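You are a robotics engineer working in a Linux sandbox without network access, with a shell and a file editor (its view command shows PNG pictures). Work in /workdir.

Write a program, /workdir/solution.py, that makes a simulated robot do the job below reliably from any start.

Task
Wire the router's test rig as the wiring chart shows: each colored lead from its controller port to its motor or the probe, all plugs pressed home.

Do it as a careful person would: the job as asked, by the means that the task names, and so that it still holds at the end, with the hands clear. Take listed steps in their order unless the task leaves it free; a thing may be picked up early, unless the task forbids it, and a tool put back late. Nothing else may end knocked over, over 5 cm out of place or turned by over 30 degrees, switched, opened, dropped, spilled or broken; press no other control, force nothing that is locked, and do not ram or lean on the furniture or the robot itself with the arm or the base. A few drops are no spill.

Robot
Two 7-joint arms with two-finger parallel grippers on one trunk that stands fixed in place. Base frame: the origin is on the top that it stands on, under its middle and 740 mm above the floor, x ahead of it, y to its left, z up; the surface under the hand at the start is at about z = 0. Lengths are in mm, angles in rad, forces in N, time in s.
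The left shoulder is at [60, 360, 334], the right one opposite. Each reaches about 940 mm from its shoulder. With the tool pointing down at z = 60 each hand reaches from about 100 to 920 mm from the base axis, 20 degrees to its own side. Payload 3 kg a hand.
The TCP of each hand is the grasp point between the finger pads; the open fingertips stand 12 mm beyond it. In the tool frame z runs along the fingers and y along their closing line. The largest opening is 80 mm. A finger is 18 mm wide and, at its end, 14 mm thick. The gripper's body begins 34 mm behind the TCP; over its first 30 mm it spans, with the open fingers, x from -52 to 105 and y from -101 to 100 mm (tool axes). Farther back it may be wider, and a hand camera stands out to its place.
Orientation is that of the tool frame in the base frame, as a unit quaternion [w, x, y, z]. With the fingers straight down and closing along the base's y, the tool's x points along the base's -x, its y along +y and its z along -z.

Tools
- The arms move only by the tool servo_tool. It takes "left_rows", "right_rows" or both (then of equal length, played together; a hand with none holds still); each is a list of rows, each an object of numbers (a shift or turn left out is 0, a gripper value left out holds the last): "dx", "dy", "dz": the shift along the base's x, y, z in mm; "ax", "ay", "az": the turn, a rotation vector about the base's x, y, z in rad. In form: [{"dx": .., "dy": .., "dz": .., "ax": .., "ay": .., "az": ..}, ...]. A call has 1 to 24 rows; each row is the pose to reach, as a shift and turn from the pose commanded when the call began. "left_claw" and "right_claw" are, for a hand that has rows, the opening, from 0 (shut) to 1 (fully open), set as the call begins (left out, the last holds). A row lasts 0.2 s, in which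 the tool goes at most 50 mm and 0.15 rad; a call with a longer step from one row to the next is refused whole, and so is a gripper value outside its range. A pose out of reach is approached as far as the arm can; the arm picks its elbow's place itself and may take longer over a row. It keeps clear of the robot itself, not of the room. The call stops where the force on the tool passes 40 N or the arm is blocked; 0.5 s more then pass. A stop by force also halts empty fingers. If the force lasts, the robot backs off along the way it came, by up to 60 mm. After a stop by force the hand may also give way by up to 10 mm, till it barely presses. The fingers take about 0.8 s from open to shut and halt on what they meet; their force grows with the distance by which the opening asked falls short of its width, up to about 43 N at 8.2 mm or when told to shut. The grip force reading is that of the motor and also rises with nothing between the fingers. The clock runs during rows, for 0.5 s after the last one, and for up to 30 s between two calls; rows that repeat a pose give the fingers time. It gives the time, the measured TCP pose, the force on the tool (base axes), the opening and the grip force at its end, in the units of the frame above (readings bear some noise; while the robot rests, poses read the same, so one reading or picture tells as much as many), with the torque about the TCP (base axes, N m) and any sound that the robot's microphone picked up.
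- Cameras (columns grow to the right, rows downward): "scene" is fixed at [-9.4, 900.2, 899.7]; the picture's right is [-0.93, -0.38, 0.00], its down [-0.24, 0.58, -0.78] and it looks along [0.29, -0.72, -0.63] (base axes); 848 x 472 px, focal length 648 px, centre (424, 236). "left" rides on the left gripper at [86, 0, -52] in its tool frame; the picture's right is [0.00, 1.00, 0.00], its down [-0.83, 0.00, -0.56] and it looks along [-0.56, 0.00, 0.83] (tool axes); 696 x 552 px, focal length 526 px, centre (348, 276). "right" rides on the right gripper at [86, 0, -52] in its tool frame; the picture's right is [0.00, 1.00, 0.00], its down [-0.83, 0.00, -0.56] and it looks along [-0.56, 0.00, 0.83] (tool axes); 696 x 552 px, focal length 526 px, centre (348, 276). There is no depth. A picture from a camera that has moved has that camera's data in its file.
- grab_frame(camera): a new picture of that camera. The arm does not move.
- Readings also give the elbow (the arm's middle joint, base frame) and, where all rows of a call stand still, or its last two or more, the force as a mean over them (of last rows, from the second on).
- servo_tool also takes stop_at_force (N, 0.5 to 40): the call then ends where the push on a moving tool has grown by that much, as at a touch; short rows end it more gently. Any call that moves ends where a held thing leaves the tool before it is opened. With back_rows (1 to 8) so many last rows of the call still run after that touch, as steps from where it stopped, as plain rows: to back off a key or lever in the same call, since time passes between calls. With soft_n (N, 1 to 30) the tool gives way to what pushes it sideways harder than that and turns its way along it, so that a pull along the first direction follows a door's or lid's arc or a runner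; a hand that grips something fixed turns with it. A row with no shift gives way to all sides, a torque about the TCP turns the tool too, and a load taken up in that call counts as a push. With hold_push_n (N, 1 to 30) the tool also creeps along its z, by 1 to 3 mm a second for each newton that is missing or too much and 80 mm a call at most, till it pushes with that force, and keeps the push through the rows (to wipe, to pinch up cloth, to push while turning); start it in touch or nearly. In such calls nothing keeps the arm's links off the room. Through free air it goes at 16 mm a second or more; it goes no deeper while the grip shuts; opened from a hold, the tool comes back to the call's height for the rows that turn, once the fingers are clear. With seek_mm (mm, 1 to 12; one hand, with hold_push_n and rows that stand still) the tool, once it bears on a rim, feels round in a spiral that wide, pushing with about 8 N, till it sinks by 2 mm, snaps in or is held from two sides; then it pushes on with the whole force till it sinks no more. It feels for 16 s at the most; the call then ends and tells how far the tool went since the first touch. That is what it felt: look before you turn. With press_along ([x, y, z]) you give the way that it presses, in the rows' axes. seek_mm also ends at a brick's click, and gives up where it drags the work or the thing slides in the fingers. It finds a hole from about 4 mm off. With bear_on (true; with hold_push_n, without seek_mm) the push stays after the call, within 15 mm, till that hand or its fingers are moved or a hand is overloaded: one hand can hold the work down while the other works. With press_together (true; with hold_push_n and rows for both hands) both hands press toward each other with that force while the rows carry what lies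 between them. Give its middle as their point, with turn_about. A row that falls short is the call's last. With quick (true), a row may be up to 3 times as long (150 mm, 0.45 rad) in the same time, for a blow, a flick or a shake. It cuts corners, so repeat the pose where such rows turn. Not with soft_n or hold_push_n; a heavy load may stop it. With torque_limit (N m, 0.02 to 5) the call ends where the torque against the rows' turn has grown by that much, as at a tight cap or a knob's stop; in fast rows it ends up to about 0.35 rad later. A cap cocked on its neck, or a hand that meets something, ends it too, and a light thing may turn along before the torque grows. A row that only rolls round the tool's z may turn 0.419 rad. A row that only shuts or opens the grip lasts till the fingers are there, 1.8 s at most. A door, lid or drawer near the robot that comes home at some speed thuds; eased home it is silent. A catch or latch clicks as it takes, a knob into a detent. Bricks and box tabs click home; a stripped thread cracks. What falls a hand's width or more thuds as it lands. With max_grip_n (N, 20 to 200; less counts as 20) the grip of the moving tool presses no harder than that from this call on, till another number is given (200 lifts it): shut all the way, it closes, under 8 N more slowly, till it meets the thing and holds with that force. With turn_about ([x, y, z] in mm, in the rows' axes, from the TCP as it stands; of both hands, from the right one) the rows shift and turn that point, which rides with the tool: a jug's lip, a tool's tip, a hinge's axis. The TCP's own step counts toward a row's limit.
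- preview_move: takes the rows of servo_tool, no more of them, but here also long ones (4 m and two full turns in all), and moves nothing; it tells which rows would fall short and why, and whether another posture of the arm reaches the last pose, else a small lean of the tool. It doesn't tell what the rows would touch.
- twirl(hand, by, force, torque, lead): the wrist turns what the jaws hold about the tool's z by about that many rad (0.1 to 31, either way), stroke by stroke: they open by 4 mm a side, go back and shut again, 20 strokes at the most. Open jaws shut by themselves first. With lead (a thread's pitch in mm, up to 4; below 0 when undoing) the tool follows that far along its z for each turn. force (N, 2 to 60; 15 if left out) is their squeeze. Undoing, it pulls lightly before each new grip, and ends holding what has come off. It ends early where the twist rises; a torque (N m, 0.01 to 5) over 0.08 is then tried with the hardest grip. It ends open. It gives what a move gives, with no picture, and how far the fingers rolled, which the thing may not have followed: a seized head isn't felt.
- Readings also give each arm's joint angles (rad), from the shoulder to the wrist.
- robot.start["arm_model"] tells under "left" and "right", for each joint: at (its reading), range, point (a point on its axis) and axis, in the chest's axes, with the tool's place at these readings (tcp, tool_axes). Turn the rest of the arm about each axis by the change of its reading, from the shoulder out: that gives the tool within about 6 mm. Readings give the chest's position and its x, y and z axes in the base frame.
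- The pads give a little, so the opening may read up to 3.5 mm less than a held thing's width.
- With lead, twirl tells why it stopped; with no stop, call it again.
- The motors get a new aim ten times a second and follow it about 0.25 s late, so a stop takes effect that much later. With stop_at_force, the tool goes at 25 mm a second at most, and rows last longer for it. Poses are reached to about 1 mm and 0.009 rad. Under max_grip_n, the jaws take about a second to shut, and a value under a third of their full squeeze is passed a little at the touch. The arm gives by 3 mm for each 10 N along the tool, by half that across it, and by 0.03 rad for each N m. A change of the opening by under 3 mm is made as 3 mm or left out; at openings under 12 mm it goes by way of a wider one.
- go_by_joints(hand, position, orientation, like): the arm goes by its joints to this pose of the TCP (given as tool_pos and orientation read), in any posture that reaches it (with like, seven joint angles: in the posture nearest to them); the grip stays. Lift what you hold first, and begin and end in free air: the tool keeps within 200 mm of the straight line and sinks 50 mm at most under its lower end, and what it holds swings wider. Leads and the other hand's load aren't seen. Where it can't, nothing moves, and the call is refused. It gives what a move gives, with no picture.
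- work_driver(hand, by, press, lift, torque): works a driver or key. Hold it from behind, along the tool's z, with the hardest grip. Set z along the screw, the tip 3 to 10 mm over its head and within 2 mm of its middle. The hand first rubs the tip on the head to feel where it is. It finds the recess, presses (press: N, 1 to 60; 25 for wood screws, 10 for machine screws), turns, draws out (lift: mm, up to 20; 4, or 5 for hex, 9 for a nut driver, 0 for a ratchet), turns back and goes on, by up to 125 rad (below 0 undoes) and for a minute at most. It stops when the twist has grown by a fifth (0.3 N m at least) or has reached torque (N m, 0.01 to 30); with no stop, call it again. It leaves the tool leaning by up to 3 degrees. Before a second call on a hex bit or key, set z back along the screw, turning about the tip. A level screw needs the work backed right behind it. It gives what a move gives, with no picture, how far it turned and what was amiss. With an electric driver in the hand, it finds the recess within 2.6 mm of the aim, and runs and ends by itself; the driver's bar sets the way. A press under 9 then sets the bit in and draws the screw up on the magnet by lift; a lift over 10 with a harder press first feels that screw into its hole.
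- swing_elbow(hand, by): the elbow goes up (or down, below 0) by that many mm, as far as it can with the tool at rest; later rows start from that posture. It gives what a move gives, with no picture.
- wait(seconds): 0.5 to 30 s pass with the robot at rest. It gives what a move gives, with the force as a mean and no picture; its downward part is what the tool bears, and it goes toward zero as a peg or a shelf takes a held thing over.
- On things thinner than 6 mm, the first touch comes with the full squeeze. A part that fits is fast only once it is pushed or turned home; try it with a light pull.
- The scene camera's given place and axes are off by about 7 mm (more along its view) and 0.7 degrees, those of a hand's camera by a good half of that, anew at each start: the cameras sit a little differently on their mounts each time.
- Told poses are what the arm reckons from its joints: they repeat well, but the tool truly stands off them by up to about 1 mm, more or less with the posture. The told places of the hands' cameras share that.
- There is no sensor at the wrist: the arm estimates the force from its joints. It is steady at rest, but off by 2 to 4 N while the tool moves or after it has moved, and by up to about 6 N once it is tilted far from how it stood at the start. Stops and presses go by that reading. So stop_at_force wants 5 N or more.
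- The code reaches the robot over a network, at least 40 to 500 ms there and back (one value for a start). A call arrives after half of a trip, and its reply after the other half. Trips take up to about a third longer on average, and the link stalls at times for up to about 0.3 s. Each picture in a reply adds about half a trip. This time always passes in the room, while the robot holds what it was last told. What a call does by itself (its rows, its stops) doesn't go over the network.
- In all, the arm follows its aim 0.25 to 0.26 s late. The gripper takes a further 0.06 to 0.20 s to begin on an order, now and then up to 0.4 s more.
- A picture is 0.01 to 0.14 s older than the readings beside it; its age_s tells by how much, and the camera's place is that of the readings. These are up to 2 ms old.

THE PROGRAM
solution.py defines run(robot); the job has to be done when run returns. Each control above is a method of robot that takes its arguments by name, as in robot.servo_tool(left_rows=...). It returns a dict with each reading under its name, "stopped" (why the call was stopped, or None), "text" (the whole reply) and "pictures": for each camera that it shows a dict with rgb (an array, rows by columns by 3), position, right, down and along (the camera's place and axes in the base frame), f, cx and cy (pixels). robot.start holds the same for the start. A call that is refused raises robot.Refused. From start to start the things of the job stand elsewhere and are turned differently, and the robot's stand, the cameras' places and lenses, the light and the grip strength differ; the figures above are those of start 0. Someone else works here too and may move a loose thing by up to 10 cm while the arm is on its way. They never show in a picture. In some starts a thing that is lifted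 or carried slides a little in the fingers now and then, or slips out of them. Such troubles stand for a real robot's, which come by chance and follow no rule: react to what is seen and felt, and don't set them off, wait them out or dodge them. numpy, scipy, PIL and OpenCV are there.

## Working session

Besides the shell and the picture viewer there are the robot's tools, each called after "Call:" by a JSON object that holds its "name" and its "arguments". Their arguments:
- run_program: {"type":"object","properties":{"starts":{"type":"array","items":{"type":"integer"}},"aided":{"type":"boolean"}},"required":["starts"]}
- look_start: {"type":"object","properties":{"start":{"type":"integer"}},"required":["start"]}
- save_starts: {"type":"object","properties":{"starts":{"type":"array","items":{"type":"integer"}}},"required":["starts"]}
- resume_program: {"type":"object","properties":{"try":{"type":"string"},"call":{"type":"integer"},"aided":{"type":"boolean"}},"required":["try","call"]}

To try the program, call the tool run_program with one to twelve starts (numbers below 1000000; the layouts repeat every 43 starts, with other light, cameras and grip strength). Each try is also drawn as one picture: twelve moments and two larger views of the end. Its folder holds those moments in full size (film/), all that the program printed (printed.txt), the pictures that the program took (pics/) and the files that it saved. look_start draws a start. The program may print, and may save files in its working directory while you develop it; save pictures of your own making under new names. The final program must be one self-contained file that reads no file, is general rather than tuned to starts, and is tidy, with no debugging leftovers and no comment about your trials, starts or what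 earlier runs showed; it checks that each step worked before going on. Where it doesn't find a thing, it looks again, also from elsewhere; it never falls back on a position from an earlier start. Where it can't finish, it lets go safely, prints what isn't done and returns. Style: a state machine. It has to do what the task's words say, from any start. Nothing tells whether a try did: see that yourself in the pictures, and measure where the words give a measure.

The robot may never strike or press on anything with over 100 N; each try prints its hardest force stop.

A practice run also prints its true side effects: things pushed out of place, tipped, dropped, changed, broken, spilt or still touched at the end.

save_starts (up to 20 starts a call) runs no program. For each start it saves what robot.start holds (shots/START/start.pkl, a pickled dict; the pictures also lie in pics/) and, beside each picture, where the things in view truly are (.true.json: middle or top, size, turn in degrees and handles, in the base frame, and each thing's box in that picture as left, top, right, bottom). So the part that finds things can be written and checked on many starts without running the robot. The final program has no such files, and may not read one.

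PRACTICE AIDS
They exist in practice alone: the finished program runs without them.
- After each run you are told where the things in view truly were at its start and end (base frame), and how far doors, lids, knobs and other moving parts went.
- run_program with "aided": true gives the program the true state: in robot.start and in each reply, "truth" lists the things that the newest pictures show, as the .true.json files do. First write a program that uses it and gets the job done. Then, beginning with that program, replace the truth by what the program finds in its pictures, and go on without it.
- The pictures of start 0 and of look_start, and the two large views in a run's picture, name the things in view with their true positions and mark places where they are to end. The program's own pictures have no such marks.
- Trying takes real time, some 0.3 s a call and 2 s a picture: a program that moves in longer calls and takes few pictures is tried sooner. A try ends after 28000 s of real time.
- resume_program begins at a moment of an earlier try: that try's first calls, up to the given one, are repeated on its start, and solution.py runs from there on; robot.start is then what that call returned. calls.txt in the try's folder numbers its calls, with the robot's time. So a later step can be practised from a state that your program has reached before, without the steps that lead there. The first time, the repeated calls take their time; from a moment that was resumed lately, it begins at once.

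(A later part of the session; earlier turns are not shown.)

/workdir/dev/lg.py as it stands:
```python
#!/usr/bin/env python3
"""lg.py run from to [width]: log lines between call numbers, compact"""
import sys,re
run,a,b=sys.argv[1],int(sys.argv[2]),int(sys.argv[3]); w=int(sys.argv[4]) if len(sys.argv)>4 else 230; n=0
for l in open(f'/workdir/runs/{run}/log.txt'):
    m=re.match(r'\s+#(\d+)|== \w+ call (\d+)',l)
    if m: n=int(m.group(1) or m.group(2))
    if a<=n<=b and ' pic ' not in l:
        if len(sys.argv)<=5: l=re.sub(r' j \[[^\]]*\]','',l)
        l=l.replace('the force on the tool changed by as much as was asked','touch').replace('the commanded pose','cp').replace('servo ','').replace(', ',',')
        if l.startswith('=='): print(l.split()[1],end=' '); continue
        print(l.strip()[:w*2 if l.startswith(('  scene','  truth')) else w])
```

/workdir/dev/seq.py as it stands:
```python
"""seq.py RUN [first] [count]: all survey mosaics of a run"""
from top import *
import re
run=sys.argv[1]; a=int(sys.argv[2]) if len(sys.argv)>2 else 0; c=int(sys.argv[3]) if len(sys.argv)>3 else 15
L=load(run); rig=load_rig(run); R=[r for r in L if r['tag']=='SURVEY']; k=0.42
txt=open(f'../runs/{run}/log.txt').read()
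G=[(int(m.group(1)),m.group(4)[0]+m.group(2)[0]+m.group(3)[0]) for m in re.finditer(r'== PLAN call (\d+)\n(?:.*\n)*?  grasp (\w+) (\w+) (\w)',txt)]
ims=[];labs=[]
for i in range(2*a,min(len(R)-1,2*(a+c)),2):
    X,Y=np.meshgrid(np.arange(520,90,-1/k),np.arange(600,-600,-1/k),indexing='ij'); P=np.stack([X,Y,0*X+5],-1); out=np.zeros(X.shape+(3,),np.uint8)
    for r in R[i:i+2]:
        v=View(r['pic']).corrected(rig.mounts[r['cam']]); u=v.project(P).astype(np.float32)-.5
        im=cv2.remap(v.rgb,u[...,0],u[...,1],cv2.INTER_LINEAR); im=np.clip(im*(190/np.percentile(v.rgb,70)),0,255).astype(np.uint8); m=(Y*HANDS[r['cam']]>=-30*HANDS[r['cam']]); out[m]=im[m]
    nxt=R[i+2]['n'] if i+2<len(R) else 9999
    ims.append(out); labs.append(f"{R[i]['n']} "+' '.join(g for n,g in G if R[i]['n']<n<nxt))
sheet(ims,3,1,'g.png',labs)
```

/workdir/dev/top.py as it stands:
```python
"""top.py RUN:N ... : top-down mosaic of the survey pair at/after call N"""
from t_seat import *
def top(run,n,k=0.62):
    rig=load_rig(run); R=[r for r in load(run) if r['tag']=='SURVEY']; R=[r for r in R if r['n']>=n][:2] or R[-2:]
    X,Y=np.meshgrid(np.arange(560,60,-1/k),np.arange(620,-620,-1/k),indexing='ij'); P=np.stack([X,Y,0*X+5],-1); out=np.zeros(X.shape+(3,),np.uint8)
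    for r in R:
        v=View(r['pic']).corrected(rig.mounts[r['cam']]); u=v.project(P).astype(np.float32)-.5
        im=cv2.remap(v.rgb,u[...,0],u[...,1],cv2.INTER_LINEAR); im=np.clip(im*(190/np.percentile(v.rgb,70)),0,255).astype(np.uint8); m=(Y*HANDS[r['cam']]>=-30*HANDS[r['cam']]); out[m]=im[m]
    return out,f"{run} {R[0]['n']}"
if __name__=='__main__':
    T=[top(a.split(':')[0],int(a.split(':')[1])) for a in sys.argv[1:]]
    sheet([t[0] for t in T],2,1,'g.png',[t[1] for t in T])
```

Call:
{"name": "run_program", "arguments": {"starts": [44,105,77,76,65,50,78,53,46,72,79,127], "aided": true}}

```text
start 44: the program ran to its end; ended at 1476 s after 861 calls; force stops 1, the hardest at 40 N; side effects: none; picture: runs/032_start44/film.png
truly, at the start (base frame, mm): green lead middle [360.0, -138.0, 4.0]; green plug middle [416.0, 160.0, 8.0], turned 3.0 degrees; green plug middle [307.0, -440.0, 8.0], turned 171.0 degrees; yellow lead middle [310.0, 49.0, 3.0]; yellow plug middle [321.0, 357.0, 7.0], turned -2.0 degrees; yellow plug middle [299.0, -258.0, 7.0], turned 178.0 degrees; red lead middle [349.0, -80.0, 4.0]; red plug middle [338.0, 226.0, 8.0], turned 1.0 degrees; red plug middle [378.0, -386.0, 8.0], turned -172.0 degrees; blue lead middle [398.0, 43.0, 3.0]; blue plug middle [392.0, 351.0, 8.0], turned 1.0 degrees; blue plug middle [406.0, -265.0, 8.0], turned -179.0 degrees; wiring chart middle [735.0, -5.0, 133.0], turned -90.0 degrees
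truly, at the end (base frame, mm): green lead middle [355.0, 176.0, 12.0]; green plug middle [434.0, 446.0, 10.0], turned 37.0 degrees; green plug middle [458.0, -4.0, 46.0], turned -90.0 degrees; yellow lead middle [316.0, -127.0, 19.0]; yellow plug middle [458.0, -108.0, 46.0], turned -91.0 degrees; yellow plug middle [458.0, -240.0, 46.0], turned -91.0 degrees; red lead middle [340.0, -154.0, 16.0]; red plug middle [458.0, 47.0, 46.0], turned -89.0 degrees; red plug middle [458.0, -365.0, 46.0], turned -91.0 degrees; blue lead middle [338.0, 98.0, 21.0]; blue plug middle [458.0, 180.0, 46.0], turned -92.0 degrees; blue plug middle [458.0, -56.0, 47.0], turned -89.0 degrees
Not done: the green lead is not plugged into the Y motor.
 ySbx+ rSbx+ bEx gEx bE bSbx+ bSbx+ rE rE rS+ yCx gE yEx ySx+ gEx gE gCx gSbx+ gEx gE!GRAS@551 gEx!GRAS@571 gE!GRAS@590 gSbx!WITH@607 gEx!GRAS@619 gS!GRAS@638 gE ?@676 bCx bSx+ gSbx!WITH@736 gExe gR-1 gR1 gR-1 gR1!GRAS@853 | t=1475.6 real 2236

start 105: the program ran to its end; ended at 567 s after 369 calls; force stops 0; side effects: none; picture: runs/032_start105/film.png
truly, at the start (base frame, mm): green lead middle [329.0, -141.0, 3.0]; green plug middle [317.0, 167.0, 8.0], turned 3.0 degrees; green plug middle [339.0, -448.0, 8.0], turned -178.0 degrees; yellow lead middle [382.0, 4.0, 4.0]; yellow plug middle [373.0, 308.0, 7.0], turned 13.0 degrees; yellow plug middle [314.0, -293.0, 8.0], turned 159.0 degrees; red lead middle [343.0, -51.0, 3.0]; red plug middle [338.0, 256.0, 8.0], turned -2.0 degrees; red plug middle [357.0, -358.0, 8.0], turned -179.0 degrees; blue lead middle [450.0, 83.0, 3.0]; blue plug middle [444.0, 391.0, 8.0], turned 1.0 degrees; blue plug middle [456.0, -225.0, 8.0], turned -179.0 degrees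; wiring chart middle [722.0, 71.0, 133.0], turned -89.0 degrees
truly, at the end (base frame, mm): green lead middle [318.0, 143.0, 19.0]; green plug middle [458.0, 305.0, 46.0], turned -90.0 degrees; green plug middle [458.0, -4.0, 47.0], turned -89.0 degrees; yellow lead middle [388.0, -86.0, 25.0]; yellow plug middle [457.0, -105.0, 46.0], turned -97.0 degrees; yellow plug middle [458.0, -240.0, 46.0], turned 90.0 degrees; red lead middle [346.0, -156.0, 20.0]; red plug middle [458.0, 48.0, 46.0], turned -90.0 degrees; red plug middle [458.0, -365.0, 46.0], turned -90.0 degrees; blue lead middle [354.0, 23.0, 27.0]; blue plug middle [458.0, 180.0, 46.0], turned -90.0 degrees; blue plug middle [457.0, -55.0, 46.0], turned -94.0 degrees
 rSbx+ bEx bSbx+ bS+ yE ySbx+ ySx!WITH@197 gEx ySbx+ rE rS+ gE!WITH@312 gSbx+ gSbx+ | t=566.9 real 1030

start 77: the program ran to its end; ended at 525 s after 343 calls; force stops 0; side effects: none; picture: runs/032_start77/film.png
truly, at the start (base frame, mm): green lead middle [208.0, 56.0, 3.0]; green plug middle [169.0, 362.0, 8.0], turned 7.0 degrees; green plug middle [247.0, -249.0, 8.0], turned -173.0 degrees; yellow lead middle [323.0, 132.0, 3.0]; yellow plug middle [374.0, 435.0, 7.0], turned -9.0 degrees; yellow plug middle [274.0, -172.0, 7.0], turned 171.0 degrees; red lead middle [397.0, -125.0, 3.0]; red plug middle [455.0, 177.0, 8.0], turned -10.0 degrees; red plug middle [340.0, -426.0, 8.0], turned 176.0 degrees; blue lead middle [390.0, -50.0, 4.0]; blue plug middle [413.0, 257.0, 8.0], turned -5.0 degrees; blue plug middle [397.0, -355.0, 8.0], turned -169.0 degrees; wiring chart middle [720.0, 53.0, 133.0], turned -93.0 degrees; insulating tape middle [690.0, -610.0, 10.0], turned -90.0 degrees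; calculator middle [680.0, 530.0, 10.0], turned -102.0 degrees
truly, at the end (base frame, mm): green lead middle [322.0, 117.0, 22.0]; green plug middle [458.0, 305.0, 47.0], turned -90.0 degrees; green plug middle [458.0, -4.0, 46.0], turned -90.0 degrees; yellow lead middle [320.0, -118.0, 21.0]; yellow plug middle [458.0, -108.0, 46.0], turned -90.0 degrees; yellow plug middle [458.0, -240.0, 46.0], turned -90.0 degrees; red lead middle [338.0, -156.0, 18.0]; red plug middle [458.0, 48.0, 46.0], turned -90.0 degrees; red plug middle [458.0, -365.0, 46.0], turned -91.0 degrees; blue lead middle [308.0, 54.0, 20.0]; blue plug middle [458.0, 180.0, 46.0], turned -90.0 degrees; blue plug middle [458.0, -56.0, 46.0], turned -90.0 degrees
 gSbx+ ySbx+ ySbx+ rEx rS+ bEx bSbx+ bEx bSbx+ rS+ gCx gSx+ | t=524.8 real 898

start 76: the program ran to its end; ended at 1303 s after 778 calls; force stops 0; side effects: none; picture: runs/032_start76/film.png
truly, at the start (base frame, mm): green lead middle [259.0, -160.0, 3.0]; green plug middle [243.0, 148.0, 8.0], turned 3.0 degrees; green plug middle [275.0, -467.0, 8.0], turned -177.0 degrees; yellow lead middle [363.0, 53.0, 4.0]; yellow plug middle [333.0, 360.0, 7.0], turned 8.0 degrees; yellow plug middle [423.0, -244.0, 8.0], turned -154.0 degrees; red lead middle [374.0, -129.0, 5.0]; red plug middle [452.0, 161.0, 8.0], turned -29.0 degrees; red plug middle [338.0, -432.0, 8.0], turned 174.0 degrees; blue lead middle [410.0, -2.0, 3.0]; blue plug middle [376.0, 299.0, 8.0], turned -1.0 degrees; blue plug middle [457.0, -305.0, 8.0], turned -173.0 degrees; wiring chart middle [709.0, -83.0, 133.0], turned -90.0 degrees
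truly, at the end (base frame, mm): green lead middle [314.0, 149.0, 19.0]; green plug middle [458.0, 305.0, 46.0], turned -90.0 degrees; green plug middle [458.0, -4.0, 46.0], turned -90.0 degrees; yellow lead middle [307.0, -151.0, 17.0]; yellow plug middle [458.0, -108.0, 46.0], turned -90.0 degrees; yellow plug middle [458.0, -240.0, 46.0], turned -90.0 degrees; red lead middle [337.0, -146.0, 24.0]; red plug middle [458.0, 48.0, 46.0], turned -89.0 degrees; red plug middle [458.0, -365.0, 47.0], turned -90.0 degrees; blue lead middle [315.0, 47.0, 17.0]; blue plug middle [458.0, 180.0, 46.0], turned -91.0 degrees; blue plug middle [458.0, -56.0, 47.0], turned -89.0 degrees
 ySbx+ rEx rSbx+ bE bSbx+ bEx!WITH@170 bR-1!WITH@180 bEx!WITH@190 gSbx+ gSbx+ bE yEx yEx bEx!GRAS@330 ySx+ rS+ bC!GRAS@403 bCx bC bC!GRAS@464 bC!GRAS@483 bCx bC bCx!GRAS@546 bC!GRAS@565 RESEAT@576+ bC!GRAS@602 bCx RESEAT@636+ bEx bSx+ rCx rEx rS+ | t=1303.2 real 2136

start 65: the program ran to its end; ended at 718 s after 453 calls; force stops 0; side effects: none; picture: runs/032_start65/film.png
truly, at the start (base frame, mm): green lead middle [281.0, -144.0, 3.0]; green plug middle [258.0, 163.0, 8.0], turned 4.0 degrees; yellow lead middle [407.0, 13.0, 5.0]; yellow plug middle [346.0, 313.0, 7.0], turned 9.0 degrees; yellow plug middle [452.0, -290.0, 7.0], turned -178.0 degrees; red lead middle [414.0, -73.0, 5.0]; red plug middle [459.0, 230.0, 8.0], turned -6.0 degrees; red plug middle [363.0, -373.0, 8.0], turned 177.0 degrees; blue lead middle [420.0, -67.0, 3.0]; blue plug middle [400.0, 239.0, 8.0], turned 1.0 degrees; blue plug middle [423.0, -373.0, 8.0], turned 174.0 degrees; wiring chart middle [721.0, -68.0, 133.0], turned -93.0 degrees
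truly, at the end (base frame, mm): green lead middle [314.0, 157.0, 20.0]; green plug middle [458.0, 305.0, 46.0], turned -90.0 degrees; green plug middle [458.0, -4.0, 46.0], turned -90.0 degrees; yellow lead middle [381.0, -75.0, 30.0]; yellow plug middle [458.0, -108.0, 46.0], turned -90.0 degrees; yellow plug middle [458.0, -240.0, 46.0], turned 90.0 degrees; red lead middle [339.0, -156.0, 18.0]; red plug middle [458.0, 48.0, 46.0], turned -89.0 degrees; red plug middle [458.0, -365.0, 47.0], turned -90.0 degrees; blue lead middle [386.0, 39.0, 19.0]; blue plug middle [458.0, 180.0, 46.0], turned -90.0 degrees; blue plug middle [458.0, -56.0, 47.0], turned -90.0 degrees
 ySbx+ rEx rSbx+ bE gE bEx bSbx+ gE yEx ySbx+ bEx bSx!WITH@336 bSbx+ rS+ gSbx+ gSbx+ | t=717.5 real 1140

start 50: the program ran to its end; ended at 651 s after 377 calls; force stops 0; side effects: none; picture: runs/032_start50/film.png
truly, at the start (base frame, mm): green lead middle [230.0, 21.0, 3.0]; green plug middle [210.0, 328.0, 8.0], turned 4.0 degrees; green plug middle [250.0, -287.0, 8.0], turned -176.0 degrees; yellow lead middle [331.0, 92.0, 3.0]; yellow plug middle [344.0, 400.0, 7.0], turned -2.0 degrees; yellow plug middle [320.0, -215.0, 7.0], turned 178.0 degrees; red lead middle [361.0, -109.0, 3.0]; red plug middle [377.0, 197.0, 8.0], turned 9.0 degrees; red plug middle [314.0, -414.0, 8.0], turned 169.0 degrees; blue lead middle [417.0, -33.0, 3.0]; blue plug middle [427.0, 274.0, 8.0], turned 0.0 degrees; blue plug middle [408.0, -341.0, 8.0], turned 178.0 degrees; wiring chart middle [717.0, 17.0, 133.0], turned -91.0 degrees; calculator middle [680.0, 530.0, 10.0], turned -102.0 degrees
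truly, at the end (base frame, mm): green lead middle [315.0, 138.0, 18.0]; green plug middle [458.0, 305.0, 46.0], turned -90.0 degrees; green plug middle [458.0, -4.0, 46.0], turned -90.0 degrees; yellow lead middle [357.0, -90.0, 27.0]; yellow plug middle [458.0, -108.0, 46.0], turned -90.0 degrees; yellow plug middle [458.0, -240.0, 46.0], turned -91.0 degrees; red lead middle [365.0, -167.0, 16.0]; red plug middle [458.0, 48.0, 46.0], turned -89.0 degrees; red plug middle [458.0, -365.0, 46.0], turned -90.0 degrees; blue lead middle [362.0, 37.0, 19.0]; blue plug middle [458.0, 180.0, 46.0], turned -90.0 degrees; blue plug middle [458.0, -56.0, 46.0], turned -90.0 degrees
 gSbx+ rEx yS+ rSbx+ ySbx+ bEx bSbx+ bEx bSbx+ rE rS+ gCx gSx+ | t=649.9 real 1052

start 78: the program ran to its end; ended at 561 s after 378 calls; force stops 1, the hardest at 44 N; side effects: none; picture: runs/032_start78/film.png
truly, at the start (base frame, mm): green lead middle [284.0, 22.0, 4.0]; green plug middle [330.0, 326.0, 8.0], turned -8.0 degrees; green plug middle [233.0, -282.0, 8.0], turned 173.0 degrees; yellow lead middle [278.0, -47.0, 3.0]; yellow plug middle [265.0, 259.0, 7.0], turned 3.0 degrees; yellow plug middle [293.0, -354.0, 7.0], turned -177.0 degrees; red lead middle [399.0, -223.0, 3.0]; red plug middle [440.0, 82.0, 8.0], turned -5.0 degrees; red plug middle [348.0, -526.0, 8.0], turned 171.0 degrees; blue lead middle [457.0, 45.0, 3.0]; blue plug middle [468.0, 353.0, 8.0], turned -2.0 degrees; blue plug middle [447.0, -263.0, 8.0], turned 178.0 degrees; wiring chart middle [724.0, -68.0, 133.0], turned -88.0 degrees
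truly, at the end (base frame, mm): green lead middle [313.0, 100.0, 21.0]; green plug middle [458.0, 255.0, 46.0], turned -90.0 degrees; green plug middle [458.0, -54.0, 46.0], turned -90.0 degrees; yellow lead middle [306.0, -200.0, 19.0]; yellow plug middle [457.0, -158.0, 45.0], turned -90.0 degrees; yellow plug middle [458.0, -290.0, 46.0], turned -91.0 degrees; red lead middle [338.0, -208.0, 19.0]; red plug middle [458.0, -2.0, 46.0], turned -89.0 degrees; red plug middle [458.0, -415.0, 45.0], turned -90.0 degrees; blue lead middle [312.0, 26.0, 18.0]; blue plug middle [458.0, 130.0, 46.0], turned -90.0 degrees; blue plug middle [458.0, -106.0, 46.0], turned -89.0 degrees
 rE rS+ bEx bSbx+ ySbx+ bS!CARR@176 gEx bSbx+ ySx+ rS+ gSbx!CARR@315 gSbx+ gSx+ | t=560.7 real 981

start 53: the program ran to its end; ended at 867 s after 531 calls; force stops 0; side effects: none; picture: runs/032_start53/film.png
truly, at the start (base frame, mm): green lead middle [204.0, -77.0, 3.0]; green plug middle [203.0, 231.0, 8.0], turned 0.0 degrees; green plug middle [204.0, -385.0, 8.0], turned -180.0 degrees; yellow lead middle [429.0, -32.0, 4.0]; yellow plug middle [462.0, 274.0, 7.0], turned 0.0 degrees; yellow plug middle [397.0, -338.0, 7.0], turned 173.0 degrees; red lead middle [447.0, 74.0, 3.0]; red plug middle [428.0, 379.0, 8.0], turned 1.0 degrees; red plug middle [456.0, -232.0, 8.0], turned -177.0 degrees; blue lead middle [372.0, -100.0, 3.0]; blue plug middle [436.0, 200.0, 12.0], turned -14.0 degrees; blue plug middle [312.0, -403.0, 8.0], turned 168.0 degrees; wiring chart middle [716.0, 84.0, 133.0], turned -91.0 degrees
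truly, at the end (base frame, mm): green lead middle [313.0, 153.0, 20.0]; green plug middle [458.0, 305.0, 47.0], turned -90.0 degrees; green plug middle [458.0, -4.0, 46.0], turned -90.0 degrees; yellow lead middle [338.0, -109.0, 21.0]; yellow plug middle [458.0, -108.0, 46.0], turned -91.0 degrees; yellow plug middle [458.0, -240.0, 46.0], turned -90.0 degrees; red lead middle [355.0, -136.0, 25.0]; red plug middle [458.0, 48.0, 46.0], turned -90.0 degrees; red plug middle [458.0, -365.0, 46.0], turned 90.0 degrees; blue lead middle [338.0, 26.0, 19.0]; blue plug middle [458.0, 180.0, 46.0], turned -90.0 degrees; blue plug middle [458.0, -56.0, 46.0], turned -90.0 degrees
 yEx ySbx+ rE rE yE ?@164 yS+ rSbx!GRAS@198 gCx gS+ rS+ rS!GRAS@296 rEx!WITH@315 rR-1 rS!CARR@355 rS+ bEx bSbx+ bSbx+ gE gS+ | t=867.0 real 1410

start 46: the program ran to its end; ended at 664 s after 418 calls; force stops 0; side effects: none; picture: runs/032_start46/film.png
truly, at the start (base frame, mm): green lead middle [204.0, 124.0, 3.0]; green plug middle [212.0, 432.0, 8.0], turned -1.0 degrees; yellow lead middle [318.0, 160.0, 3.0]; yellow plug middle [344.0, 467.0, 7.0], turned -5.0 degrees; yellow plug middle [293.0, -146.0, 7.0], turned 175.0 degrees; red lead middle [370.0, -58.0, 3.0]; red plug middle [354.0, 250.0, 8.0], turned 3.0 degrees; red plug middle [387.0, -365.0, 8.0], turned -177.0 degrees; blue lead middle [417.0, 56.0, 3.0]; blue plug middle [387.0, 362.0, 8.0], turned 6.0 degrees; blue plug middle [448.0, -251.0, 8.0], turned -174.0 degrees; wiring chart middle [719.0, 22.0, 133.0], turned -90.0 degrees
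truly, at the end (base frame, mm): green lead middle [322.0, 224.0, 19.0]; green plug middle [458.0, 405.0, 47.0], turned -90.0 degrees; green plug middle [458.0, 96.0, 46.0], turned -90.0 degrees; yellow lead middle [336.0, 4.0, 22.0]; yellow plug middle [458.0, -8.0, 46.0], turned -91.0 degrees; yellow plug middle [458.0, -140.0, 46.0], turned -90.0 degrees; red lead middle [338.0, -52.0, 18.0]; red plug middle [458.0, 148.0, 46.0], turned -89.0 degrees; red plug middle [458.0, -265.0, 46.0], turned -91.0 degrees; blue lead middle [345.0, 92.0, 22.0]; blue plug middle [458.0, 279.0, 46.0], turned -89.0 degrees; blue plug middle [456.0, 40.0, 46.0], turned -78.0 degrees
 rSbx+ gSbx+ yS+ ySbx+ bEx bE bSbx+ bSbx+ rE rSbx+ gE!INSP@311 gE!INSP@324 gE!INSP@337 gCx gCx gS+ | t=663.1 real 1109

start 72: the program ran to its end; ended at 832 s after 518 calls; force stops 0; side effects: none; picture: runs/032_start72/film.png
truly, at the start (base frame, mm): green lead middle [229.0, -79.0, 3.0]; green plug middle [209.0, 228.0, 8.0], turned 4.0 degrees; green plug middle [250.0, -386.0, 8.0], turned -176.0 degrees; yellow lead middle [380.0, -69.0, 4.0]; yellow plug middle [374.0, 239.0, 8.0], turned 1.0 degrees; yellow plug middle [388.0, -376.0, 7.0], turned -179.0 degrees; red lead middle [445.0, -14.0, 3.0]; red plug middle [443.0, 292.0, 8.0], turned -1.0 degrees; red plug middle [435.0, -319.0, 8.0], turned 179.0 degrees; blue lead middle [400.0, 57.0, 4.0]; blue plug middle [341.0, 359.0, 8.0], turned 10.0 degrees; blue plug middle [456.0, -246.0, 8.0], turned -173.0 degrees; wiring chart middle [721.0, -54.0, 133.0], turned -90.0 degrees
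truly, at the end (base frame, mm): green lead middle [327.0, 111.0, 24.0]; green plug middle [458.0, 305.0, 47.0], turned -90.0 degrees; green plug middle [458.0, -5.0, 46.0], turned -89.0 degrees; yellow lead middle [315.0, -129.0, 21.0]; yellow plug middle [458.0, -108.0, 46.0], turned -91.0 degrees; yellow plug middle [458.0, -240.0, 46.0], turned -89.0 degrees; red lead middle [341.0, -158.0, 18.0]; red plug middle [458.0, 48.0, 46.0], turned -89.0 degrees; red plug middle [458.0, -365.0, 46.0], turned -90.0 degrees; blue lead middle [309.0, 62.0, 17.0]; blue plug middle [458.0, 180.0, 46.0], turned -90.0 degrees; blue plug middle [458.0, -56.0, 46.0], turned -90.0 degrees
 bEx bSbx+ rEx rEx rSbx+ gE!INSP@163 gCx ySbx!WITH@207 yE ySbx+ rE rS+ gEx gSbx+ yEx ySbx+ bSx+ RESEAT@449+ gCx gSx+ | t=831.0 real 1374

start 79: the program ran to its end; ended at 836 s after 567 calls; force stops 0; side effects: none; picture: runs/032_start79/film.png
truly, at the start (base frame, mm): green lead middle [284.0, -87.0, 3.0]; green plug middle [268.0, 221.0, 8.0], turned 3.0 degrees; green plug middle [300.0, -394.0, 8.0], turned -177.0 degrees; yellow lead middle [342.0, 91.0, 4.0]; yellow plug middle [414.0, 389.0, 7.0], turned -16.0 degrees; yellow plug middle [289.0, -213.0, 8.0], turned 169.0 degrees; red lead middle [384.0, 51.0, 4.0]; red plug middle [340.0, 352.0, 8.0], turned 0.0 degrees; red plug middle [438.0, -250.0, 8.0], turned -168.0 degrees; blue lead middle [412.0, -13.0, 3.0]; blue plug middle [419.0, 294.0, 8.0], turned 1.0 degrees; blue plug middle [386.0, -318.0, 8.0], turned 176.0 degrees; wiring chart middle [719.0, -46.0, 133.0], turned -88.0 degrees
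truly, at the end (base frame, mm): green lead middle [313.0, 159.0, 22.0]; green plug middle [458.0, 305.0, 46.0], turned -91.0 degrees; green plug middle [458.0, -4.0, 47.0], turned -90.0 degrees; yellow lead middle [312.0, -127.0, 21.0]; yellow plug middle [458.0, -107.0, 46.0], turned -91.0 degrees; yellow plug middle [458.0, -240.0, 46.0], turned -89.0 degrees; red lead middle [341.0, -152.0, 18.0]; red plug middle [458.0, 48.0, 46.0], turned -90.0 degrees; red plug middle [458.0, -365.0, 46.0], turned -90.0 degrees; blue lead middle [311.0, 76.0, 19.0]; blue plug middle [458.0, 180.0, 46.0], turned -90.0 degrees; blue plug middle [458.0, -56.0, 46.0], turned -89.0 degrees
 yE yS+ rSbx+ bEx bSbx+ bE bSbx+ rEx rS!CARR@261 rE rS+ ySbx+ gSx+ gSbx!WITH@389 gEx gE gEx gE gEx gCx gSx+ | t=836.2 real 1443

start 127: the program ran to its end; ended at 691 s after 453 calls; force stops 0; side effects: none; picture: runs/032_start127/film.png
truly, at the start (base frame, mm): green lead middle [241.0, 87.0, 3.0]; green plug middle [234.0, 395.0, 8.0], turned 1.0 degrees; green plug middle [248.0, -221.0, 8.0], turned -179.0 degrees; yellow lead middle [395.0, 164.0, 4.0]; yellow plug middle [444.0, 467.0, 7.0], turned -12.0 degrees; yellow plug middle [365.0, -140.0, 8.0], turned -177.0 degrees; red lead middle [427.0, -110.0, 37.0]; red plug middle [620.0, -134.0, 19.0], turned 176.0 degrees; red plug middle [321.0, -331.0, 8.0], turned 173.0 degrees; blue lead middle [400.0, 35.0, 4.0]; blue plug middle [447.0, 338.0, 8.0], turned -16.0 degrees; blue plug middle [376.0, -272.0, 8.0], turned 176.0 degrees; wiring chart middle [732.0, 33.0, 133.0], turned -89.0 degrees
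truly, at the end (base frame, mm): green lead middle [314.0, 251.0, 18.0]; green plug middle [458.0, 405.0, 47.0], turned -90.0 degrees; green plug middle [458.0, 96.0, 46.0], turned -90.0 degrees; yellow lead middle [361.0, 6.0, 28.0]; yellow plug middle [458.0, -8.0, 46.0], turned -90.0 degrees; yellow plug middle [458.0, -140.0, 46.0], turned -90.0 degrees; red lead middle [449.0, -102.0, 42.0]; red plug middle [620.0, -131.0, 19.0], turned 175.0 degrees; red plug middle [458.0, -265.0, 46.0], turned -90.0 degrees; blue lead middle [407.0, 92.0, 21.0]; blue plug middle [458.0, 280.0, 47.0], turned 90.0 degrees; blue plug middle [458.0, 44.0, 47.0], turned -90.0 degrees
Not done: the red lead is not plugged into the controller's X port.
 ?r@42 gSbx+ ?r@80 bEx ?r@116 bSbx+ ?r@155 yE ?r@191 yS+ ?r@228 yS+ ?r@264 rSbx+ ?r@302 bEx ?r@338 bSbx+ ?r@376 gE ?r@412 gS+ ?r@448 | t=690.5 real 1194
```

```bash
cd /workdir/dev; python3 seq.py 032_start44 0 18; grep -n "passed\|over 40\|blocked\|backed" ../runs/032_start{44,78}/log.txt | cut -c1-330
```

```text
../runs/032_start44/log.txt:747:   #591 servo t=993.7 l n=1 [332.2, 181.9, 28.6] F [-0.2, -0.3, 0.1] w 17.5 j [1.0, 0.3, -0.4, 2.9, -0.3, -0.2, -2.2]  stopped in row 1 (left hand): the force on the tool passed its limit at 40 N (the readings are from after the  
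../runs/032_start78/log.txt:237:   #176 servo t=259.4 l n=14 [459.7, 302.3, 80.2] F [0.7, 4.0, 0.1] w 18.8 j [0.3, 0.2, -0.2, 2.7, -0.7, 0.2, -1.4]  stopped in row 7 (left hand): the force on the tool passed its limit at 44 N (the readings are from after the  
```

View /workdir/dev/g.png

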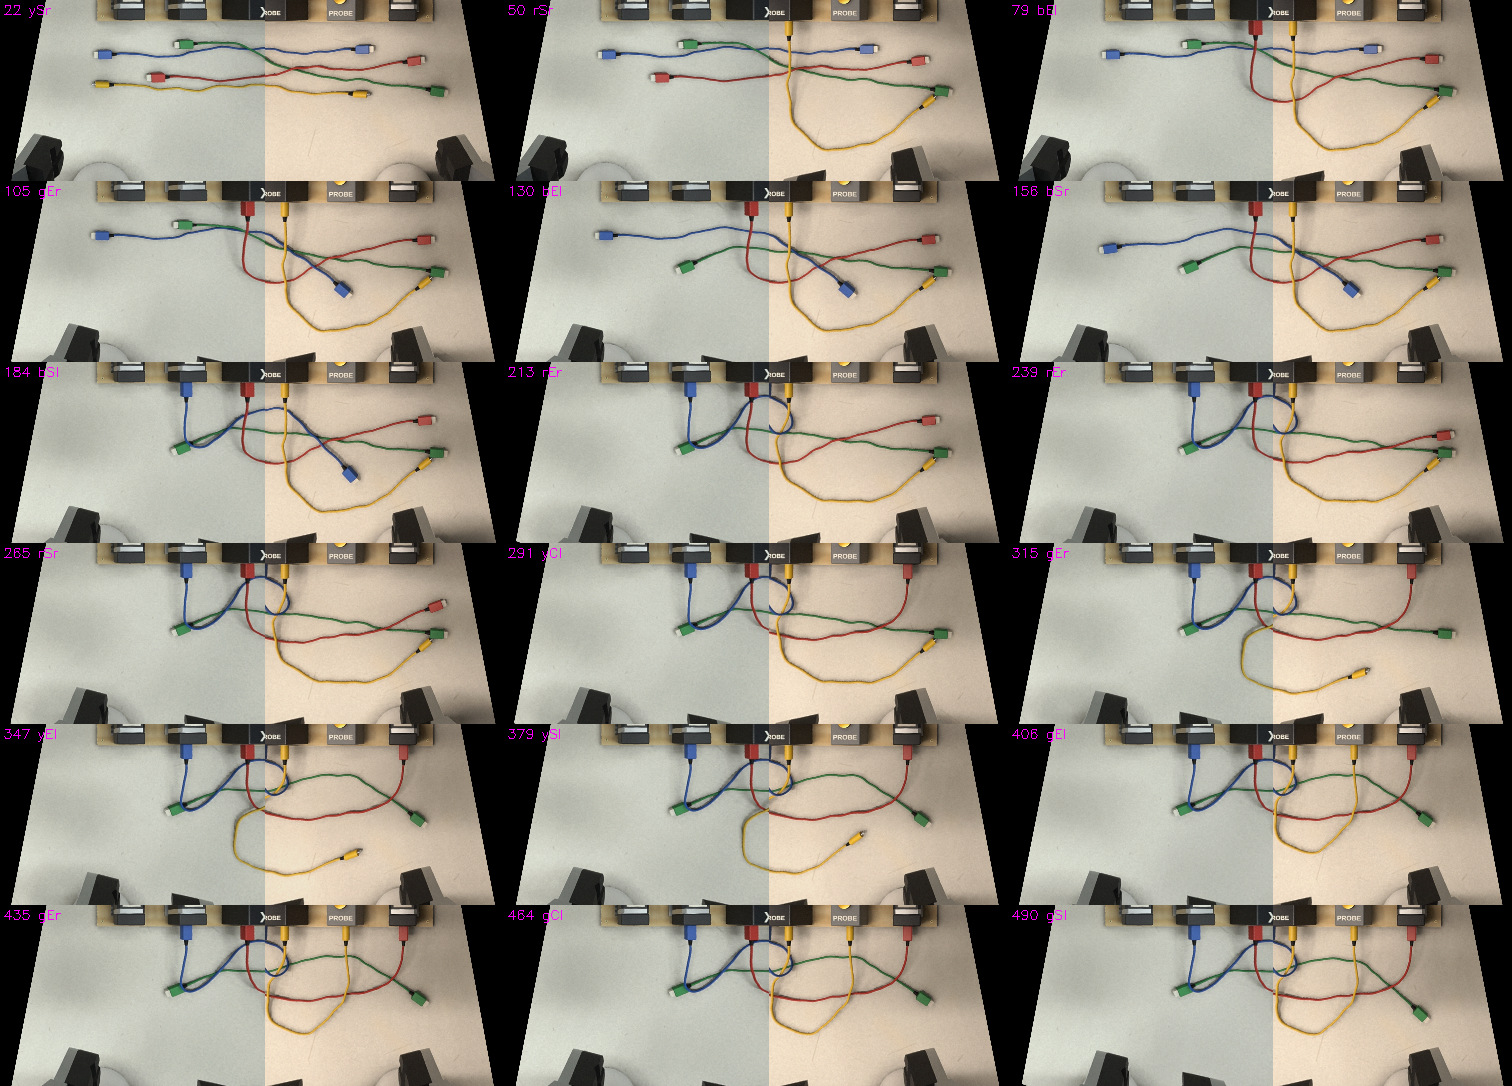

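```bash
cd /workdir/dev; python3 seq.py 032_start44 18 15; python3 lg.py 032_start44 520 861 130 | grep "grasp\|FAILED\|truth" | cut -c1-170 | grep -v "^truth" | awk 'NR%1==0' | head -70
```

```text
grasp ENDS right g(320.2,182.6,7.5 h119 p-0.00 r0.00 s0.71 cov) [313.73 178.96  22.61] lean 0.28 cost 163 -> the Y motor
grasp ENDS right g(318.9,183.5,7.5 h112 p-0.00 r0.00 s0.75 cov) [314.11 181.58  23.47] lean 0.13 cost 147 -> the Y motor g(321,183
grasp ENDS left g(337.3,189.3,7.5 h86 p-0.00 r0.00 s0.61 cov) [344.73 188.82  22.61] lean 0.28 cost 109 -> the Y motor
grasp ENDS left g(338.1,183.4,9.0 h110 p-0.00 r0.00 s0.34 cov) [345.16 185.93  24.07] lean 0.28 cost 88 -> the Y motor g(338,189,8
FAILED in GRASP
grasp ENDS right g(337.6,189.3,7.5 h95 p-0.00 r0.00 s0.59 cov) [330.18 188.61  22.61] lean 0.28 cost 116 -> the Y motor
grasp ENDS right g(338.0,184.8,7.5 h86 p-0.00 r0.00 s0.29 cov) [332.9  185.12  23.47] lean 0.13 cost 119 -> the Y motor g(338,189,
FAILED in GRASP
grasp ENDS left g(333.7,192.6,7.5 h89 p-0.00 r0.00 s0.40) [328.59 192.72  23.47] lean 0.13 cost 147 -> the Y motor
grasp ENDS left g(337.3,181.7,7.5 h92 p-0.00 r0.00 s0.34 cov) [332.14 181.6   23.47] lean 0.13 cost 174 -> the Y motor g(336,186,8
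FAILED in GRASP
grasp SIDES right g(331.7,191.8,7.5 h109 p-0.00 r0.00 s0.36) [332.71 188.92  16.  ] lean -0.20 cost 91 -> the Y motor
grasp SIDES right g(331.7,191.8,7.5 h109 p-0.00 r0.00 s0.36) [332.71 188.92  16.  ] lean -0.20 cost 91 -> the Y motor g(336,183,8 
FAILED in WITHDRAW
grasp ENDS right g(334.6,183.8,7.5 h112 p-0.00 r0.00 s0.75) [339.35 185.71  23.47] lean 0.13 cost 207 -> the Y motor
grasp ENDS right g(338.1,175.2,7.5 h111 p-0.00 r0.00 s0.26) [342.9  177.03  23.47] lean 0.13 cost 206 -> the Y motor g(336,183,8 h
FAILED in GRASP
grasp SIDES left g(332.9,181.8,7.5 h115 p-0.00 r0.00 s0.62 cov) [334.13 179.06  16.  ] lean 0.20 cost 94 -> the Y motor
grasp SIDES left g(332.7,182.0,7.5 h115 p-0.00 r0.00 s0.71 cov) [334.01 179.25  16.  ] lean 0.20 cost 77 -> the Y motor g(334,182,
FAILED in GRASP
grasp ENDS left g(331.4,182.2,7.5 h97 p-0.00 r0.00 s0.61 cov) [341.65 183.46  21.78] lean 0.28 cost 224 -> the Y motor
grasp ENDS left g(332.8,181.8,9.8 h116 p-0.00 r0.00 s0.65 cov EDGE) [340.01 185.31  26.94] lean 0.28 cost 204 -> the Y motor g(333
grasp CABLE right b(451.6,234.6,7.7 h-41 p0.00 r0.05 s0.89) [370.46 298.93  13.5 ] lean 0.00 cost 84 -> the Z motor
grasp CABLE right b(451.6,234.6,7.7 h-41 p0.00 r0.05 s0.89) [371.54 298.58  13.5 ] lean 0.00 cost 63 -> the Z motor b(452,233,15 h
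grasp SIDES right b(385.1,214.4,7.5 h-30 p-0.00 r0.00 s0.93) [382.49 215.91  16.  ] lean 0.20 cost 5 -> the Z motor
grasp SIDES right b(385.3,216.2,10.8 h-32 p0.08 r0.00 s0.95) [383.37 217.4   19.51] lean 0.12 cost 5 -> the Z motor b(385,216,10 h
grasp SIDES right g(361.1,305.4,7.5 h86 p-0.00 r0.00 s0.60) [360.9  302.45  16.  ] lean -0.20 cost 16 -> the Y motor
grasp SIDES right g(361.1,305.4,7.5 h86 p-0.00 r0.00 s0.60) [360.9  302.45  16.  ] lean -0.20 cost 16 -> the Y motor g(360,306,10 
FAILED in WITHDRAW
grasp ENDS right g(358.9,309.9,9.8 h85 p-0.00 r0.00 s0.96 EDGE) [353.55 310.35  27.55] lean 0.13 cost 102 -> the Y motor
grasp ENDS right g(358.3,307.5,9.8 h85 p-0.00 r0.00 s0.95 EDGE) [353.03 308.    27.55] lean 0.13 cost 102 -> the Y motor g(360,306
grasp ENDS left g(328.1,358.3,9.8 h85 p-0.00 r0.00 s0.92 EDGE) [343.68 356.96  20.31] lean 0.82 cost 66 -> the Y motor
grasp ENDS left g(328.7,358.2,9.8 h86 p-0.00 r0.00 s0.97 EDGE) [344.29 357.02  20.31] lean 0.82 cost 66 -> the Y motor g(328,358,1
grasp ENDS left g(390.3,481.1,9.8 h77 p-0.00 r0.00 s0.84 EDGE) [383.19 482.72  27.53] lean -0.55 cost 112 -> the Y motor
grasp ENDS left g(391.2,480.4,9.8 h78 p-0.00 r0.00 s0.93 EDGE) [384.07 481.96  27.53] lean -0.55 cost 113 -> the Y motor g(391,480
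grasp ENDS left g(358.7,481.7,9.8 h92 p-0.00 r0.00 s0.85 EDGE) [366.06 481.89  27.53] lean -0.55 cost 127 -> the Y motor
grasp ENDS left g(358.4,481.6,9.8 h91 p-0.00 r0.00 s0.92 EDGE) [365.69 481.79  27.53] lean -0.55 cost 128 -> the Y motor g(359,481
grasp ENDS left g(432.8,447.3,9.8 h73 p-0.00 r0.00 s0.90 EDGE) [425.78 449.37  27.53] lean -0.55 cost 124 -> the Y motor
grasp ENDS left g(434.4,446.4,9.8 h74 p-0.00 r0.00 s0.89 EDGE) [427.37 448.48  27.53] lean -0.55 cost 124 -> the Y motor g(434,446
FAILED in GRASP
```

View /workdir/dev/g.png

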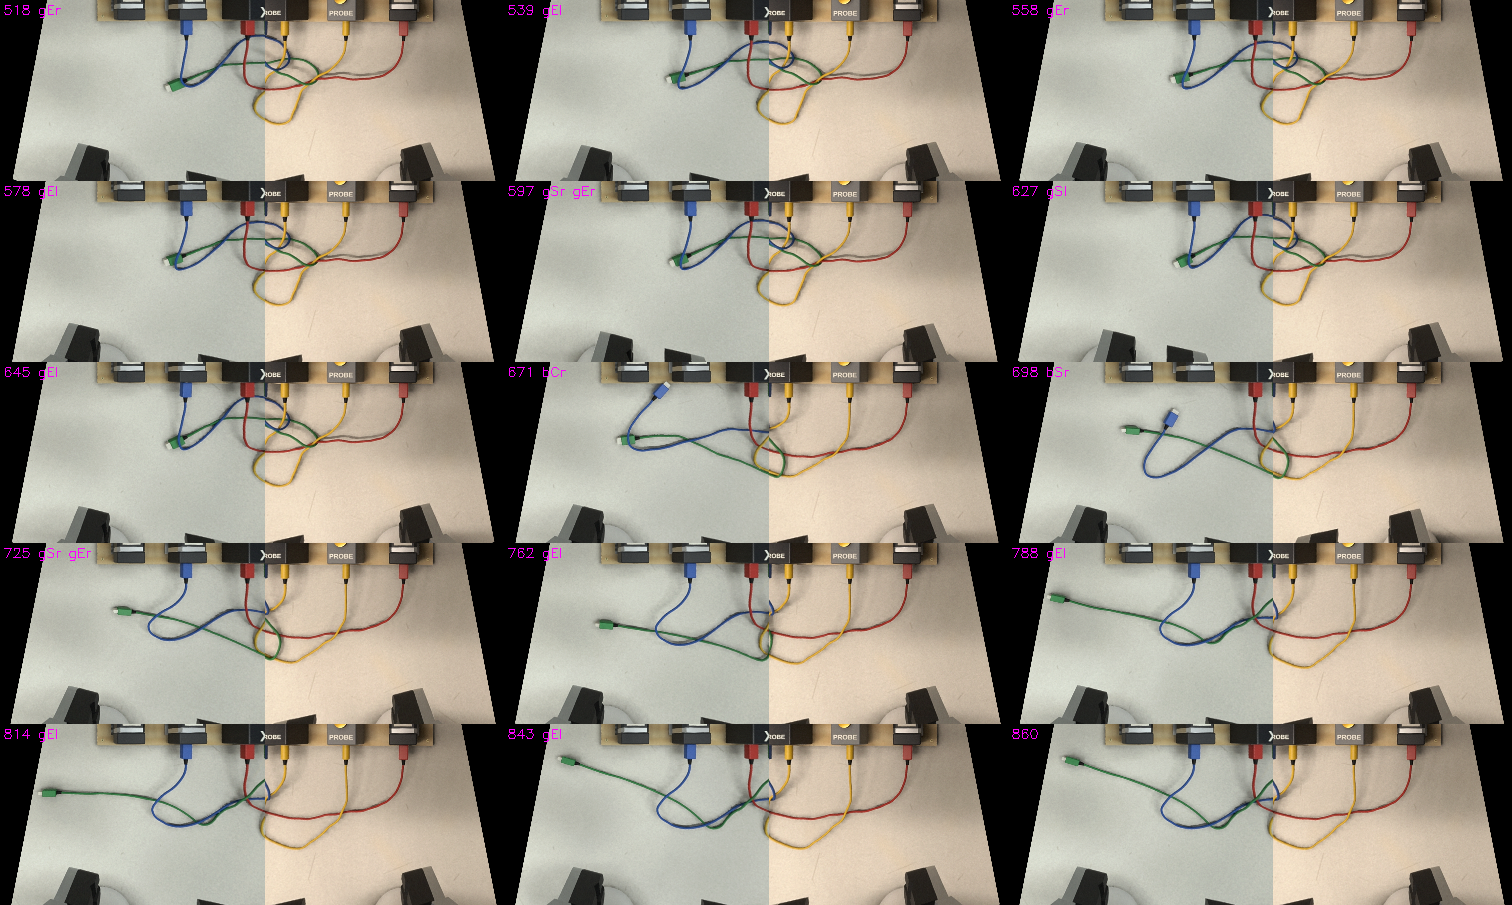

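```bash
cd /workdir/dev; python3 top.py 032_start76:130 032_start76:160 032_start76:280 032_start76:390 032_start46:130 032_start46:230 032_start46:410 032_start105:360 032_start53:20 032_start53:200
```

```text
(no output)
```

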